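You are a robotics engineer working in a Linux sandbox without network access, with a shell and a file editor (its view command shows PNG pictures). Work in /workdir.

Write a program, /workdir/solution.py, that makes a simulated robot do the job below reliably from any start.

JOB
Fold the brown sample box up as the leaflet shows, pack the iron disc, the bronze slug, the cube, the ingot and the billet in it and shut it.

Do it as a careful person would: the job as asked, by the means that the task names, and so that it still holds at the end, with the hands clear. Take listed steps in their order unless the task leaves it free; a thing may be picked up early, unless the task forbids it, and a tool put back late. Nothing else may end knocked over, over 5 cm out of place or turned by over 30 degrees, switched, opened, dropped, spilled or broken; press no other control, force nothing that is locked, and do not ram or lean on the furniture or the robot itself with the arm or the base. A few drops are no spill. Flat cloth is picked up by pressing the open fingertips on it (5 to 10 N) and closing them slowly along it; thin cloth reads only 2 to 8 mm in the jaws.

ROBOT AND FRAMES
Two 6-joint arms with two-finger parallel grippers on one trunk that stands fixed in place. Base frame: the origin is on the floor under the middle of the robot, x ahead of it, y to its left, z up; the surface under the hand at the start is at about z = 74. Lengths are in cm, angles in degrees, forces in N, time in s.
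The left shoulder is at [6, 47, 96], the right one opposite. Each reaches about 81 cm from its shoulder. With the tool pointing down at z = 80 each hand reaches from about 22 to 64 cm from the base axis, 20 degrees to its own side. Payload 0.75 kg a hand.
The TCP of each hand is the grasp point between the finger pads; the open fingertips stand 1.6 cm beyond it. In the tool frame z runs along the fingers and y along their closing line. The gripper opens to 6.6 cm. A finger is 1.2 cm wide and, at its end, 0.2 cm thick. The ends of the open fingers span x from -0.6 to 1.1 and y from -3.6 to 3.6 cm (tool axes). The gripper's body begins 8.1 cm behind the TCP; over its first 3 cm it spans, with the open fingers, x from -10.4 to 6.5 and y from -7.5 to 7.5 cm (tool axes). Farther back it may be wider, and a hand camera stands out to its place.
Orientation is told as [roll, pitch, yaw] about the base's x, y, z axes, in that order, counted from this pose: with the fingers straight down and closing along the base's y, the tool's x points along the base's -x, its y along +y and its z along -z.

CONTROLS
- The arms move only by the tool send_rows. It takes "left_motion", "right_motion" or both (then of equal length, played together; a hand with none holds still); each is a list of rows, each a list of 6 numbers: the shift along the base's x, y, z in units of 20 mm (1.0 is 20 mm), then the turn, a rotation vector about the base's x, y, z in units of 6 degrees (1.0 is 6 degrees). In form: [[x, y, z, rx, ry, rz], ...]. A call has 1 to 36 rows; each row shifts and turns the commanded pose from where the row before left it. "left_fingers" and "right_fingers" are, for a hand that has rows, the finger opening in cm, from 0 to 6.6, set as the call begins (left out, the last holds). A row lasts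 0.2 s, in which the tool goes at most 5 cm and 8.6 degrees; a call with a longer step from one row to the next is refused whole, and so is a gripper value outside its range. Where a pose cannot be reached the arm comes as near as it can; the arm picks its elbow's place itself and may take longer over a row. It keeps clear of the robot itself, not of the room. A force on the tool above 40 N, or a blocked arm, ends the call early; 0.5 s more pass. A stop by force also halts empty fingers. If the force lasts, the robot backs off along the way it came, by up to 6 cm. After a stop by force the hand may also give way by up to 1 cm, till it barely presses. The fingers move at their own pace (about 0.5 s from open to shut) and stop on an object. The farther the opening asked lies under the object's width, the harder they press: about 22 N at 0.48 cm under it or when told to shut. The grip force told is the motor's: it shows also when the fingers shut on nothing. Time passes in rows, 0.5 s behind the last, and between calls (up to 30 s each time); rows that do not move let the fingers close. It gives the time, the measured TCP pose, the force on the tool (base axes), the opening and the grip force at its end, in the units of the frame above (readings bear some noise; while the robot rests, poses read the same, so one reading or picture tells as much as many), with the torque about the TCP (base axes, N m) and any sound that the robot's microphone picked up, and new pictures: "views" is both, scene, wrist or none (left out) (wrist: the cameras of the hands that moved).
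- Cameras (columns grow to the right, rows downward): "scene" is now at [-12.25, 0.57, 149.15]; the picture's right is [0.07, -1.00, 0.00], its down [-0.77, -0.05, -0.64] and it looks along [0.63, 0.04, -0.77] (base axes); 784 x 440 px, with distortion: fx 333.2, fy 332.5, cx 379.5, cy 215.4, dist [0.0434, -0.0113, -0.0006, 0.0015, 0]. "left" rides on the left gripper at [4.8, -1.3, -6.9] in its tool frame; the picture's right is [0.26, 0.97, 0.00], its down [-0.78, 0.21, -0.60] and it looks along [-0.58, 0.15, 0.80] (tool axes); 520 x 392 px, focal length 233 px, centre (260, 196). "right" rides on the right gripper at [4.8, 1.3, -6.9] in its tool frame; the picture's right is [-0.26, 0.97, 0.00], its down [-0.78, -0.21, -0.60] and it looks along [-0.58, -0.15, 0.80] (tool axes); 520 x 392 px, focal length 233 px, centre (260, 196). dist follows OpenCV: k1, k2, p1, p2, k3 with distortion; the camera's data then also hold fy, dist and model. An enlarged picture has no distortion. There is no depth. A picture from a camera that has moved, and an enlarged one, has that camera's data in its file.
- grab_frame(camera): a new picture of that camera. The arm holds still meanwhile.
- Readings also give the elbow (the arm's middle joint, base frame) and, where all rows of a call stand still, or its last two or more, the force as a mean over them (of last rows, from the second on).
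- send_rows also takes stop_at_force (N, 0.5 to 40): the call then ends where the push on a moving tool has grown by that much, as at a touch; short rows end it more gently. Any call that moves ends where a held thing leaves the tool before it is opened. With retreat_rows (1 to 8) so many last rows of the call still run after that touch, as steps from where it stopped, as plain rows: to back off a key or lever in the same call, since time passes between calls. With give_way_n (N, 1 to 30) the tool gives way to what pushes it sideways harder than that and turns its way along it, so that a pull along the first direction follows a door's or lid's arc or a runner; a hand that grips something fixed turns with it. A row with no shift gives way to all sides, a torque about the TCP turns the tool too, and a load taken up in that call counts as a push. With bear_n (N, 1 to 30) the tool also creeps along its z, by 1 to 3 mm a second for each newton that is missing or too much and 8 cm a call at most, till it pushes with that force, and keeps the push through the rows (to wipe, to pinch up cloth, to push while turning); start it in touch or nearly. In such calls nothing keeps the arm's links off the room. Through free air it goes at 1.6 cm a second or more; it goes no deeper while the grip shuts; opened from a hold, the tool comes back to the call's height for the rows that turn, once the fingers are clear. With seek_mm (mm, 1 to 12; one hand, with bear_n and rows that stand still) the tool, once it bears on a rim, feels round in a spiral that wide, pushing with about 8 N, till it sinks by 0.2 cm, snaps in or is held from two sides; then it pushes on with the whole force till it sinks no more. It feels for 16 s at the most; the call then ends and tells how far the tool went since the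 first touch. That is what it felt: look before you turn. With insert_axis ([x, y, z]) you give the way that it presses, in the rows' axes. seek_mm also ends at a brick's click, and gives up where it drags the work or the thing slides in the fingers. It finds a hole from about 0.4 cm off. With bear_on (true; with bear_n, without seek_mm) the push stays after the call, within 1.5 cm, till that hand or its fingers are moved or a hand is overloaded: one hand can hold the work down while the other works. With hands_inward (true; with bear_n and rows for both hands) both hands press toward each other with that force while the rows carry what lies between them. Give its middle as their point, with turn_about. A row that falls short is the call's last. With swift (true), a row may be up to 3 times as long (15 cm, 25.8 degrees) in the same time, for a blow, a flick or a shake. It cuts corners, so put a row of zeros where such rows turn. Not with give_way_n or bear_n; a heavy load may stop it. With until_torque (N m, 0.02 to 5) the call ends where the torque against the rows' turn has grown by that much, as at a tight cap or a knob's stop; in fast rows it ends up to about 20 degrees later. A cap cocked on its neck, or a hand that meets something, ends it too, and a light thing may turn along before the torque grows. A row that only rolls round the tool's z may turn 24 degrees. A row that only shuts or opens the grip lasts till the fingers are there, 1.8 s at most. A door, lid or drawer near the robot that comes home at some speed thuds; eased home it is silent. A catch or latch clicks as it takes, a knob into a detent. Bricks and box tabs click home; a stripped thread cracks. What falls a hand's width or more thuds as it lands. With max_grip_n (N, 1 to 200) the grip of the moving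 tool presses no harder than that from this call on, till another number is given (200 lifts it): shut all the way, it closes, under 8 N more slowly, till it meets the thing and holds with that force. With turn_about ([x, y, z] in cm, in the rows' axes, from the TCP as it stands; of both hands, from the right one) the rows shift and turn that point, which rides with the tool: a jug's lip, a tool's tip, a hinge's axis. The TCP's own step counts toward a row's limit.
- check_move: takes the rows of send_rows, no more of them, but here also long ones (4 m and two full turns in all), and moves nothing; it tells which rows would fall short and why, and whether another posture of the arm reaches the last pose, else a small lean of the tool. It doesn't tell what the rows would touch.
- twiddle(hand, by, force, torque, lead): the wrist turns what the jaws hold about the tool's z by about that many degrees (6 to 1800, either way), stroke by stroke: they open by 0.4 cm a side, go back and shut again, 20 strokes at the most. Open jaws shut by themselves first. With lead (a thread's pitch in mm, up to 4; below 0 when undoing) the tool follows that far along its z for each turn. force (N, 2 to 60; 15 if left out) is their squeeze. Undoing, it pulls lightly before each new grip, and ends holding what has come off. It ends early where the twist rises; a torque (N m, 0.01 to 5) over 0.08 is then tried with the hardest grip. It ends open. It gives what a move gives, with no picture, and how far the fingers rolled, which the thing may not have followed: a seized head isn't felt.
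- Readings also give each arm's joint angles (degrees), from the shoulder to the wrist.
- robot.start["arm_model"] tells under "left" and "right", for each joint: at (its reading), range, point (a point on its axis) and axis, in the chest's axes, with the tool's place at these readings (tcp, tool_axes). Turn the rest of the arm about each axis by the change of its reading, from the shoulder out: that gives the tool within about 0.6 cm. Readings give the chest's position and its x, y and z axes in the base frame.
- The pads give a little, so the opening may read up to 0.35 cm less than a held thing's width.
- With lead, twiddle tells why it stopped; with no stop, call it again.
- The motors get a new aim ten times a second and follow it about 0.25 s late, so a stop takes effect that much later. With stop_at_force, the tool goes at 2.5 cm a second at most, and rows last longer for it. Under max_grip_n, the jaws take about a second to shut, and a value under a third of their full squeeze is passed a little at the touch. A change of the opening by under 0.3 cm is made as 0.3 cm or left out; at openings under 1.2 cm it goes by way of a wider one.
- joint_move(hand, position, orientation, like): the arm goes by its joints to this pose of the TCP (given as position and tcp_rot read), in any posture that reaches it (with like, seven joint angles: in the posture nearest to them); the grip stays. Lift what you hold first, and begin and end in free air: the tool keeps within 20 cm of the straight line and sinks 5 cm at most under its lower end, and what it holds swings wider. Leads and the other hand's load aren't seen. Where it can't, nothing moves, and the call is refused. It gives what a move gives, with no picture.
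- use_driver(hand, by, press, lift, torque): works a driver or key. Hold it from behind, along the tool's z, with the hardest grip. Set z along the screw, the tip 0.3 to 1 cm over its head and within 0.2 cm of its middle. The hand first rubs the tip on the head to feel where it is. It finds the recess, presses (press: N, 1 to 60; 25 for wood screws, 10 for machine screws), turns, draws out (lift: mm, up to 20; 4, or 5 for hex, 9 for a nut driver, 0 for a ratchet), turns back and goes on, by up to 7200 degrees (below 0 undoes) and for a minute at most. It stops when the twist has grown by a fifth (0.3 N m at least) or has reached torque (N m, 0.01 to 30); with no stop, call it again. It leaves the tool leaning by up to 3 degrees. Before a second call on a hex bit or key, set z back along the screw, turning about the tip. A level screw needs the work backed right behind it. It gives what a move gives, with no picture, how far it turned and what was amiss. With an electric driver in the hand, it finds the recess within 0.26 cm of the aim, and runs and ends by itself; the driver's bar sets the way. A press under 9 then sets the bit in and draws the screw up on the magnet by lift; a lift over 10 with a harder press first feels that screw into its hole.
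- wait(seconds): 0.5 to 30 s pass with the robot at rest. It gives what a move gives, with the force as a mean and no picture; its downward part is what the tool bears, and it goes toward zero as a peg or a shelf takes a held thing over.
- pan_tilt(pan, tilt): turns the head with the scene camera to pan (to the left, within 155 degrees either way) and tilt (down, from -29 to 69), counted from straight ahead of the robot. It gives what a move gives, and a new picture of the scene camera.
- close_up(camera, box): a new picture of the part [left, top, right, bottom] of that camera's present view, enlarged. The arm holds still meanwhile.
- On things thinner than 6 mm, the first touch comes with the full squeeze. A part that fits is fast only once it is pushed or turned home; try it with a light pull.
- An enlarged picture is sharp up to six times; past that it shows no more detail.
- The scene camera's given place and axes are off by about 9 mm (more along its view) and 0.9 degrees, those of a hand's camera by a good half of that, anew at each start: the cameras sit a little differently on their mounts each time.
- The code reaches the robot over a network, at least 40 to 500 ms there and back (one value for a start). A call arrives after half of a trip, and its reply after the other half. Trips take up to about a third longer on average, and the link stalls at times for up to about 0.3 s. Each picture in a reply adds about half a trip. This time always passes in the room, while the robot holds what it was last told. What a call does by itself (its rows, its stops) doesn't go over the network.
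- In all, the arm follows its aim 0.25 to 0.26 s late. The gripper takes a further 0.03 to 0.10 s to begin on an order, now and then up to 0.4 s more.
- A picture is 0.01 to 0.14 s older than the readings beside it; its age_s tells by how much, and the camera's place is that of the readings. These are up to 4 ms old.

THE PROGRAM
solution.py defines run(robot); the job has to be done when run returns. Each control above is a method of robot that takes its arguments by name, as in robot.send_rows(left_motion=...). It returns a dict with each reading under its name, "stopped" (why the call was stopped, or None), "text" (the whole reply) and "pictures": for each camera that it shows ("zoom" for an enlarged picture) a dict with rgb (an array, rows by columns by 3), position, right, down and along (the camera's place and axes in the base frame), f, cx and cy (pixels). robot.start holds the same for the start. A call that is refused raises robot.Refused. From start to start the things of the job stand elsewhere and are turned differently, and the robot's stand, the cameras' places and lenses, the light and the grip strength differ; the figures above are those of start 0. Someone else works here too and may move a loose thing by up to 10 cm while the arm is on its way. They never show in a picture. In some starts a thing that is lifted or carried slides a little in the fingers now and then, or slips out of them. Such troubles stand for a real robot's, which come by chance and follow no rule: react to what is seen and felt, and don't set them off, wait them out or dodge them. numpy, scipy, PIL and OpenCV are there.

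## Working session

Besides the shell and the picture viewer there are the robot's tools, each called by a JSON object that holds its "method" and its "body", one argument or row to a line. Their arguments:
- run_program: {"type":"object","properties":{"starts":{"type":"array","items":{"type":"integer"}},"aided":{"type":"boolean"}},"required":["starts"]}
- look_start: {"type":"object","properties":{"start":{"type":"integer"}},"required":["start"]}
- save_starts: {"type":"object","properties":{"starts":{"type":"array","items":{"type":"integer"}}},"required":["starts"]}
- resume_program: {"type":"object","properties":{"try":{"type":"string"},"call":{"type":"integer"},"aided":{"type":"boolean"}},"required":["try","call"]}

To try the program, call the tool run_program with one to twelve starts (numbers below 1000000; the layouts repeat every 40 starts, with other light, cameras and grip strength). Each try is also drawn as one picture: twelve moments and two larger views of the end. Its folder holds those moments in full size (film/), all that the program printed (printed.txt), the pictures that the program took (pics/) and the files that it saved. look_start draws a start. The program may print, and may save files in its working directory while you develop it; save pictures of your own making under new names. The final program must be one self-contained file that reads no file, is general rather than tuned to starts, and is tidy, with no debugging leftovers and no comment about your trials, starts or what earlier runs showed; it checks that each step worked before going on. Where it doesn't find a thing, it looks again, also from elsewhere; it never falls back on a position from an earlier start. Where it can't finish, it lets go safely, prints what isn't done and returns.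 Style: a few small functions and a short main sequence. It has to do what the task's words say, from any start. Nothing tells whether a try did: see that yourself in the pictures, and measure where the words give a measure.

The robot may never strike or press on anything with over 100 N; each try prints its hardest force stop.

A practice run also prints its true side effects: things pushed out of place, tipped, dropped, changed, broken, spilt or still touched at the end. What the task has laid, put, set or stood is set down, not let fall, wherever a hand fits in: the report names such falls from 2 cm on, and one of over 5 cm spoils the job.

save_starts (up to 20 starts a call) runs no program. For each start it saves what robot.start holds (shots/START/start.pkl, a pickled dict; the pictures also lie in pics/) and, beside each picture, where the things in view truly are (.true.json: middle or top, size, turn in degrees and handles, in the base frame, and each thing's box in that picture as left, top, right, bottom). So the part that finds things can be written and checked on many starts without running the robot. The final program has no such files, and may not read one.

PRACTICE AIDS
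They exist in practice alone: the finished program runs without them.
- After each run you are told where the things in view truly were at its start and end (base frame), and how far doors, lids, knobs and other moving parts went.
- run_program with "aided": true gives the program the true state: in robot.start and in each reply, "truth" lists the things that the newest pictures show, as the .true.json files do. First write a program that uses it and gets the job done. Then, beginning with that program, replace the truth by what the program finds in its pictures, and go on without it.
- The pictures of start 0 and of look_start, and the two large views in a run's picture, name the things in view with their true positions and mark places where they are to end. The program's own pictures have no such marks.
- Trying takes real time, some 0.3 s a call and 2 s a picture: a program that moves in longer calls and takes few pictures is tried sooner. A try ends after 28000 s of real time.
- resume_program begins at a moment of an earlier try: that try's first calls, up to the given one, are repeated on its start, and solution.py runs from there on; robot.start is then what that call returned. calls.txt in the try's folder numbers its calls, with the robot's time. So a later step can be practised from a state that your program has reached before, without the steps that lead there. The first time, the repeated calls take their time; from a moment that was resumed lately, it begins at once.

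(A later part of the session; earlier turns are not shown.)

View /tmp/m.png

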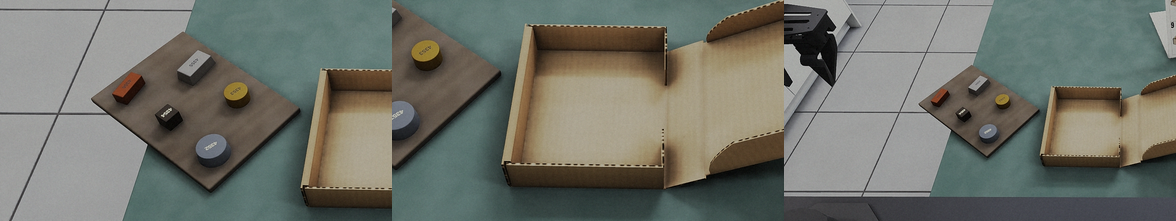

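```bash
cd /workdir && ls && wc -l src/*.py && cat solution.py
```

```text
build.py
dev
geo.py
mont.py
pics
rect.py
runs
shots
show_true.py
solution.py
src
start0
  181 src/p1_geometry.py
  201 src/p2_arms.py
  320 src/p3_vision.py
  116 src/p4_calibrate.py
  168 src/p5_moves.py
  303 src/p6_fold.py
  180 src/p7_main.py
 1469 total
import sys; sys.path.insert(0,'/workdir/dev')
from harness import *
import prog
def run(robot):
    S['tries']=3
    guarded(lambda: prog.run(Counter(robot)))
```

```bash
cd /workdir && cat src/p1_geometry.py src/p2*.py
```

```text
"""Fold the sample box, pack the five samples and shut the lid.

Lengths are in cm, angles in degrees, forces in N.  Poses are 4 x 4 matrices.  The box's own frame has its origin
under the middle of its floor, y toward the lid and x toward its right side.
"""
from collections import namedtuple

import cv2
import numpy as np
from scipy.optimize import least_squares
from scipy.spatial import KDTree
from scipy.spatial.transform import Rotation

X, Y, Z = np.eye(3)
inv = np.linalg.inv
rng = np.random.default_rng(0)

TABLE = 74.0
DECK_EDGE, DECK_TOP = 19.5, 83.3
CARD = 0.29


class Trouble(Exception):
    """A move did not go as planned; the step may be tried again."""


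class Unfinished(Exception):
    """A step could not be done."""


# ---------------------------------------------------------------- poses

def unit(v):
    return np.asarray(v, float) / np.linalg.norm(v)


def wrap(deg):
    return (deg + 180) % 360 - 180


def rot(axis, deg):
    x, y, z = unit(axis)
    K = np.array([[0, -z, y], [z, 0, -x], [-y, x, 0]])
    t = np.radians(deg)[..., None, None]
    return np.eye(3) + np.sin(t) * K + (1 - np.cos(t)) * (K @ K)


def pose(p, R=np.eye(3)):
    T = np.zeros(R.shape[:-2] + (4, 4))
    T[..., :3, :3], T[..., :3, 3], T[..., 3, 3] = R, p, 1
    return T


def flat(x, y, yaw, z=TABLE):
    x, y, yaw, z = np.broadcast_arrays(x, y, yaw, z)
    return pose(np.stack([x, y, z], -1), rot(Z, yaw))


def apply(T, p):
    p = np.asarray(p, float)
    return p @ np.swapaxes(T[..., :3, :3], -1, -2) + (T[..., :3, 3] if T.ndim == 2 else T[..., None, :3, 3])


def shift(T, d):
    return pose(T[:3, 3] + d, T[:3, :3])


def motion(v):
    return pose(v[:3], Rotation.from_rotvec(v[3:], degrees=True).as_matrix())


def between(A, B):
    return np.r_[B[:3, 3] - A[:3, 3], Rotation.from_matrix(B[:3, :3] @ A[:3, :3].T).as_rotvec(degrees=True)]


def blend(A, B, t):
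    D = motion(between(A, B) * t)
    return pose(A[:3, 3] + D[:3, 3], D[:3, :3] @ A[:3, :3])


def apart(A, B):
    """Distance and angle between two poses."""
    return np.linalg.norm(between(A, B).reshape(2, 3), axis=1)


def count(A, B, step, deg):
    return int((apart(A, B) / (step, deg)).max()) + 1


def axes(fingers, closing):
    return np.column_stack([np.cross(closing, fingers), closing, fingers])


def lean(toward, tilt, closing):
    """Fingers down, closing along one compass direction, with the wrist leaning toward another."""
    return rot(rot(Z, toward) @ Y, tilt) @ axes(-Z, rot(Z, closing) @ X)


def tip(p, R, y=0):
    """The tool pose that puts the fingertips' middle, or a fingertip at y in the tool's frame, on p."""
    return pose(np.asarray(p, float) - R @ (.35, y, 1.7), R)


# ---------------------------------------------------------------- the box

def mirrored(half):
    return half + [(-x, y) for x, y in half[::-1]]


def sided(s, points):
    return [(s * x, y) for x, y in points[::s]]


SIDE = {1: 'right', -1: 'left'}
HINGES = {'front wall': ('floor', -Y, 8.16), 'wall top': ('front wall', -Y, 12.66),
          'inner wall': ('wall top', -Y, 13.34), 'back wall': ('floor', Y, 8.16),
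          'lid': ('back wall', Y, 12.66), 'flap': ('lid', Y, 27.9)}
PARTS = [('floor', mirrored([(9.15, -8.16), (9.15, 8.16)])),
         ('front wall', mirrored([(9.2, -12.66), (9.2, -8.16)])),
         ('wall top', mirrored([(8.82, -13.34), (8.82, -12.66)])),
         ('inner wall', mirrored([(8.57, -17.55), (8.82, -13.34)])),
         ('back wall', mirrored([(9.12, 8.16), (9.12, 12.66)])),
         ('lid', mirrored([(8.77, 12.66), (8.77, 27.9)])),
         ('flap', mirrored([(8.2, 27.9), (7.05, 31.5)]))]
for _s, _n in SIDE.items():
    HINGES.update({f'{_n} side': ('floor', _s * X, 9.15), f'{_n} wing': ('lid', _s * X, 8.8),
                   f'{_n} front ear': (f'{_n} side', -Y, 7.82), f'{_n} back ear': (f'{_n} side', Y, 7.82)})
    PARTS += [(name, sided(_s, points)) for name, points in (
        ('inner wall', [(3.35, -17.55), (3.5, -17.87), (6.6, -17.87), (6.75, -17.55)]),
        (f'{_n} side', [(9.15, -7.85), (13.63, -7.85), (13.63, 7.85), (9.15, 7.85)]),
        (f'{_n} front ear', [(9.45, -7.85), (9.45, -13.62), (12.43, -13.62), (13.43, -11.65), (13.43, -7.85)]),
        (f'{_n} back ear', [(9.45, 7.85), (13.43, 7.85), (13.43, 11.05), (12.43, 13), (9.45, 13)]),
        (f'{_n} wing', [(8.77, 13.25), (9.4, 13.4), (10.2, 14), (11.1, 15), (12.35, 17.25), (12.35, 25.75),
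                        (8.77, 27.15)]))]
PANELS = ['floor'] + list(HINGES)


def bend(name, deg):
    _, out, distance = HINGES[name]
    R, point = rot(np.cross(out, Z), deg), out * distance + Z * CARD / 2
    return pose(point - R @ point, R)


def frames(box):
    """Where each panel's part of the flat blank has gone.  The values in box may be arrays."""
    F = {'floor': flat(box['x'], box['y'], box['yaw'])}
    for name, (parent, _, _) in HINGES.items():
        F[name] = F[parent] @ bend(name, box[name])
    return F


def prism(outline, height):
    return np.array([(x, y, z) for z in (0, height) for x, y in outline])


def panel_at(points):
    """Index of the panel at these points of the flat blank, or -1."""
    cells = np.clip(points[..., :2] * 20 + 700.5, 0, 1399).astype(int)
    return PLAN[cells[..., 1], cells[..., 0]]


def cut_edges(gap, step):
    """Points, outward normals and panels along the edges that have this much air beside them."""
    found = []
    for name, outline in PARTS:
        corners = np.c_[outline, np.full(len(outline), CARD / 2)]
        for a, b in zip(corners, np.roll(corners, -1, 0)):
            n = int(np.linalg.norm(b - a) / step)
            found += [np.r_[a + (b - a) * (i + .5) / n, unit(np.cross(b - a, Z)), PANELS.index(name)] for i in range(n)]
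    E = np.array(found)
    E = E[(panel_at(E[:, :3] + .15 * E[:, 3:6]) < 0) & (panel_at(E[:, :3] + gap * E[:, 3:6]) < 0)]
    return E[:, :3], E[:, 3:6], E[:, 6].astype(int)


PLAN = np.full((1400, 1400), -1, np.int8)
for _name, _outline in PARTS:
    cv2.fillConvexPoly(PLAN, np.int32(np.round(np.array(_outline) * 20 + 700)), PANELS.index(_name))
SOLIDS = [(name, prism(outline, CARD)) for name, outline in PARTS]
CUTS = cut_edges(.15, .4)
RIM = cut_edges(.9, .35)


# ---------------------------------------------------------------- the arms

DOWN = np.diag([-1.0, 1.0, -1.0])
JOINT_AXES = (Z, Y, Y, Z, Y, Z)
LINKS = np.array([[0, 0, 0], [5.95, 0, 30], [0, 0, 30], [0, 0, 0], [0, 0, 0], [0, 0, 19.97]])
LIMITS = np.array([[-175, -104, 2, -175, -105, -175], [175, 70, 178, 175, 126, 175]])
STIFFNESS = np.array([2.5, 6, 6, 1.2, 2.5, .3])
HAND_SPHERES = np.array([[-.5, -5, -8, 3.5], [-.5, 0, -8, 3.5], [-.5, 5, -8, 3.5], [4.3, 0, -8, 2.5],
                         [-8, 0, -11, 3.5], [0, 0, -13, 4], [0, 0, -19, 4]])


class Arm:
    """Kinematics of one arm, and the orders that make its soft joints reach a pose and push with a force."""

    def __init__(self, name, reply):
        self.name, self.side = name, 1 if name == 'left' else -1
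        self.signs = np.array([-self.side, 1, 1, -self.side, 1, -self.side])
        self.shoulder = np.array([6, 47 * self.side, 96.0])
        self.base, self.offsets, self.slack = np.eye(4), np.zeros(6), np.zeros(6)
        self.other = self.holding = None
        self.read(reply)
        self.settle()

    def read(self, reply):
        R = Rotation.from_euler('xyz', reply[self.name + '_tcp_rot'], degrees=True).as_matrix()
        self.told = pose(reply[self.name + '_position'], R @ DOWN)
        near = np.delete(reply[self.name + '_joint angles'], 2) * self.signs
        self.q = self.ik(self.base @ self.told, near) + self.offsets
        self.at, self.width = self.fk(self.q), reply[self.name + '_gripper_width']

    def correct(self, base, offsets):
        self.q, self.q_aim = (q + offsets - self.offsets for q in (self.q, self.q_aim))
        self.base, self.offsets = base, offsets
        self.at, self.aim = self.fk(self.q), self.fk(self.q_aim)

    def settle(self):
        self.command, self.q_aim, self.aim, self.push = self.told, self.q, self.at, np.zeros(3)

    def chain(self, q):
        R, points, directions = self.base[:3, :3], [apply(self.base, self.shoulder)], []
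        for axis, deg, link in zip(JOINT_AXES, q, LINKS):
            directions.append(R @ axis)
            R = R @ rot(axis, deg)
            points.append(points[-1] + R @ link)
        return pose(points[-1], R), np.array(points[:-1]), np.array(directions)

    def fk(self, q):
        return self.chain(q)[0]

    def ik(self, T, near):
        T = inv(self.base) @ T
        wrist = T[:3, 3] - LINKS[5, 2] * T[:3, 2] - self.shoulder
        a, b = np.linalg.norm(LINKS[1:3], axis=1)
        d = min(np.linalg.norm(wrist), a + b - 1e-3)
        slope = np.arctan2(np.hypot(*wrist[:2]), wrist[2])
        upper = slope - np.arccos((a * a + d * d - b * b) / (2 * a * d)) - np.arctan2(LINKS[1, 0], LINKS[1, 2])
        fore = slope + np.arccos((b * b + d * d - a * a) / (2 * b * d))
        q = np.degrees([np.arctan2(wrist[1], wrist[0]), upper, fore - upper])
        M = (rot(Z, q[0]) @ rot(Y, q[1] + q[2])).T @ T[:3, :3]
        e = np.degrees([np.arctan2(M[1, 2], M[0, 2]), np.arccos(np.clip(M[2, 2], -1, 1)),
                        np.arctan2(M[2, 1], -M[2, 0])])
        both = [np.r_[q, near[3:] + wrap(w - near[3:])] for w in (e, e * [1, -1, 1] + [180, 0, 180])]
        return min(both, key=lambda q: np.abs(q - near).sum())

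    def order(self, q):
        """Motor angles that make up for the joints' offsets, sag, play and give."""
        T, points, directions = self.chain(q)
        reach = np.linalg.norm((points[4] - points[0])[:2])
        levers = np.cross(directions, T[:3, 3] - points)
        sag = np.array([0, .2 + .0235 * reach, .37, -.02 * levers[3, 2], -.1, 0])
        play = np.array([.18, .55 + .0135 * reach, .5, .22, .33, .2])
        give = levers @ self.push / 100 / STIFFNESS
        load = np.clip(give / .15, -1, 1)
        self.slack = np.clip(self.slack + (q - self.q_aim) / .15, -1, 1) * (1 - abs(load)) + load
        self.q_aim, self.aim = q, T
        return q - self.offsets - sag + play * self.slack + give

    def rows(self, T):
        last, self.command = self.command, inv(self.base) @ self.fk(self.order(self.ik(T, self.q_aim)))
        n = count(last, self.command, 4.8, 8.4)
        return [(between(last, self.command) / [2, 2, 2, 6, 6, 6] / n).tolist()] * n

    def spheres(self, q, width):
        """Centres and radii that enclose the hand, the fingers and the forearm."""
        T, points, _ = self.chain(q)
        fingers = [s for k in (1, -1) for s in ([0, k * (width / 2 + 1.2), -3.5, 2.2], [.3, k * (width / 2 + .4), 0, 1])]
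        hand = np.vstack([HAND_SPHERES, fingers])
        forearm = [points[4] + (points[2] - points[4]) * t for t in (.2, .4, .6)]
        return np.vstack([apply(T, hand[:, :3]), forearm]), np.r_[hand[:, 3], 4, 4, 4]


class Rig:
    """The robot's two arms, and what is known of the things in front of them."""

    def __init__(self, robot):
        self.robot, self.reply = robot, robot.start
        self.left, self.right = Arm('left', self.reply), Arm('right', self.reply)
        self.left.other, self.right.other = self.right, self.left
        self.box, self.samples, self.changing, self.leaflet_x = {}, {}, {}, 55
        self.eye, self.board, self.clicks, self.felt = None, None, 0, set()

    def call(self, control, h=None, **arguments):
        try:
            self.reply = getattr(self.robot, control)(**arguments)
        except self.robot.Refused as refusal:
            if h:
                h.settle()
            raise Trouble(f'refused: {refusal}')
        self.clicks += 'click' in self.reply['text']
        if h:
            self.left.read(self.reply)
            self.right.read(self.reply)
            if self.reply['stopped']:
                h.settle()
                raise Trouble(self.reply['stopped'])
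        return self.reply

    def wait(self, seconds):
        self.call('wait', seconds=seconds)

    def move(self, h, *steps, width=None, step=2.5, **options):
        """Straight through poses; a (pose, force) pair also changes the force that the hand pushes with."""
        rows = []
        for item in steps:
            T, force = item if isinstance(item, tuple) else (item, h.push)
            start, before = h.aim, h.push
            n = max(count(start, T, step, min(6, 6 * step)), int(np.linalg.norm(force - before) / 6) + 1)
            for t in np.arange(1, n + 1) / n:
                h.push = before + (force - before) * t
                rows += h.rows(blend(start, T, t))
        if width is not None:
            options[h.name + '_fingers'] = float(width)
        for i in range(0, len(rows), 36):
            self.call('send_rows', h, **{h.name + '_motion': rows[i:i + 36]}, **options)

    def grip(self, h, width, rows=3, **options):
        self.move(h, *[h.aim] * rows, width=width, **options)

    def jump(self, h, q):
        h.push = np.zeros(3)
        motors = h.order(q)
        h.command = inv(h.base) @ h.fk(motors)
        angles = Rotation.from_matrix(h.command[:3, :3] @ DOWN).as_euler('xyz', degrees=True)
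        self.call('joint_move', h, hand=h.name, position=h.command[:3, 3].tolist(), orientation=angles.tolist(),
                  like=np.insert(motors * h.signs, 2, 0).tolist())

    def room(self, h, Q, width, things=None):
        """Least clearance of the arm in the postures Q from the other arm, the deck, the table and the leaflet."""
        C, r = map(np.concatenate, zip(*[h.spheres(q, width) for q in Q]))
        D, s = h.other.spheres(h.other.q, h.other.width)
        x, y, z = C.T
        gaps = [(np.linalg.norm(C[:, None] - D, axis=2) - s).min(1),
                np.hypot(np.maximum(x - DECK_EDGE, 0), np.maximum(z - DECK_TOP, 0)) - 2,
                np.where(r > 2.3, z - TABLE, 99),
                np.maximum(.85 * (self.leaflet_x - x) + .5 * (z - TABLE) + 1, y - 10)]
        if things is not None:
            gaps.append(np.linalg.norm(C[:, None] - things, axis=2).min(1) - 1)
        return (np.min(gaps, 0) - r).min()

    def margin(self, h, path, width):
        """How far from limits and obstacles the best posture stays along the path, and where it begins."""
        best = -np.inf, None
        for wrist in (60, -60):
            Q = [np.array([0, 0, 0, 0, wrist, 0.0])]
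            for T in path:
                Q.append(h.ik(T, Q[-1]))
            Q = np.array(Q[1:])
            margin = min(20, (Q - LIMITS[0]).min(), (LIMITS[1] - Q).min(), np.abs(Q[:, 4]).min() - 10, Q[:, 2].min() - 30)
            if margin > max(best[0], -10):
                best = max(best, (min(margin, 6 * self.room(h, Q, width)), Q[0]), key=lambda b: b[0])
        return best

    def travel(self, h, q):
        """By the joints to a posture, with a detour where the direct way is tight."""
        things = box_points(self.box) if self.box else None
        needed = min(2, self.room(h, [h.q_aim, q], h.width, things) - .3)
        for out, up in ((0, 0), (0, 7), (8, 3), (8, 12), (16, 5), (16, 18), (26, 10), (30, 22)):
            way = [h.ik(shift(h.fk(p), [0, out * h.side, up]), p) for p in (h.q_aim, q) if up] + [q]
            Q = np.vstack([np.linspace(a, b, 13)[1:] for a, b in zip([h.q_aim] + way, way)])
            if (Q > LIMITS[0]).all() and (Q < LIMITS[1]).all() and self.room(h, Q, h.width, things) > needed:
                for p in way:
                    self.jump(h, p)
                return
        raise Trouble(f'no free way for the {h.name} arm')

    def approach(self, h, path, options, width=5):
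        """Take the option whose path the arm follows best, go to where that path begins and return the option."""
        margins = [self.margin(h, path(option), width) for option in options]
        i = np.argmax([m - .3 * i for i, (m, _) in enumerate(margins)])
        if margins[i][0] < 0:
            raise Trouble(f"out of the {h.name} arm's reach")
        self.travel(h, margins[i][1])
        return options[i]


def box_points(box, step=1.5):
    F = frames(box)
    grid = np.mgrid[-13.5:14:step, -17.5:32:step, 0:1].reshape(3, -1).T
    return np.vstack([apply(F[name], grid[panel_at(grid) == i]) for i, name in enumerate(PANELS)])
```

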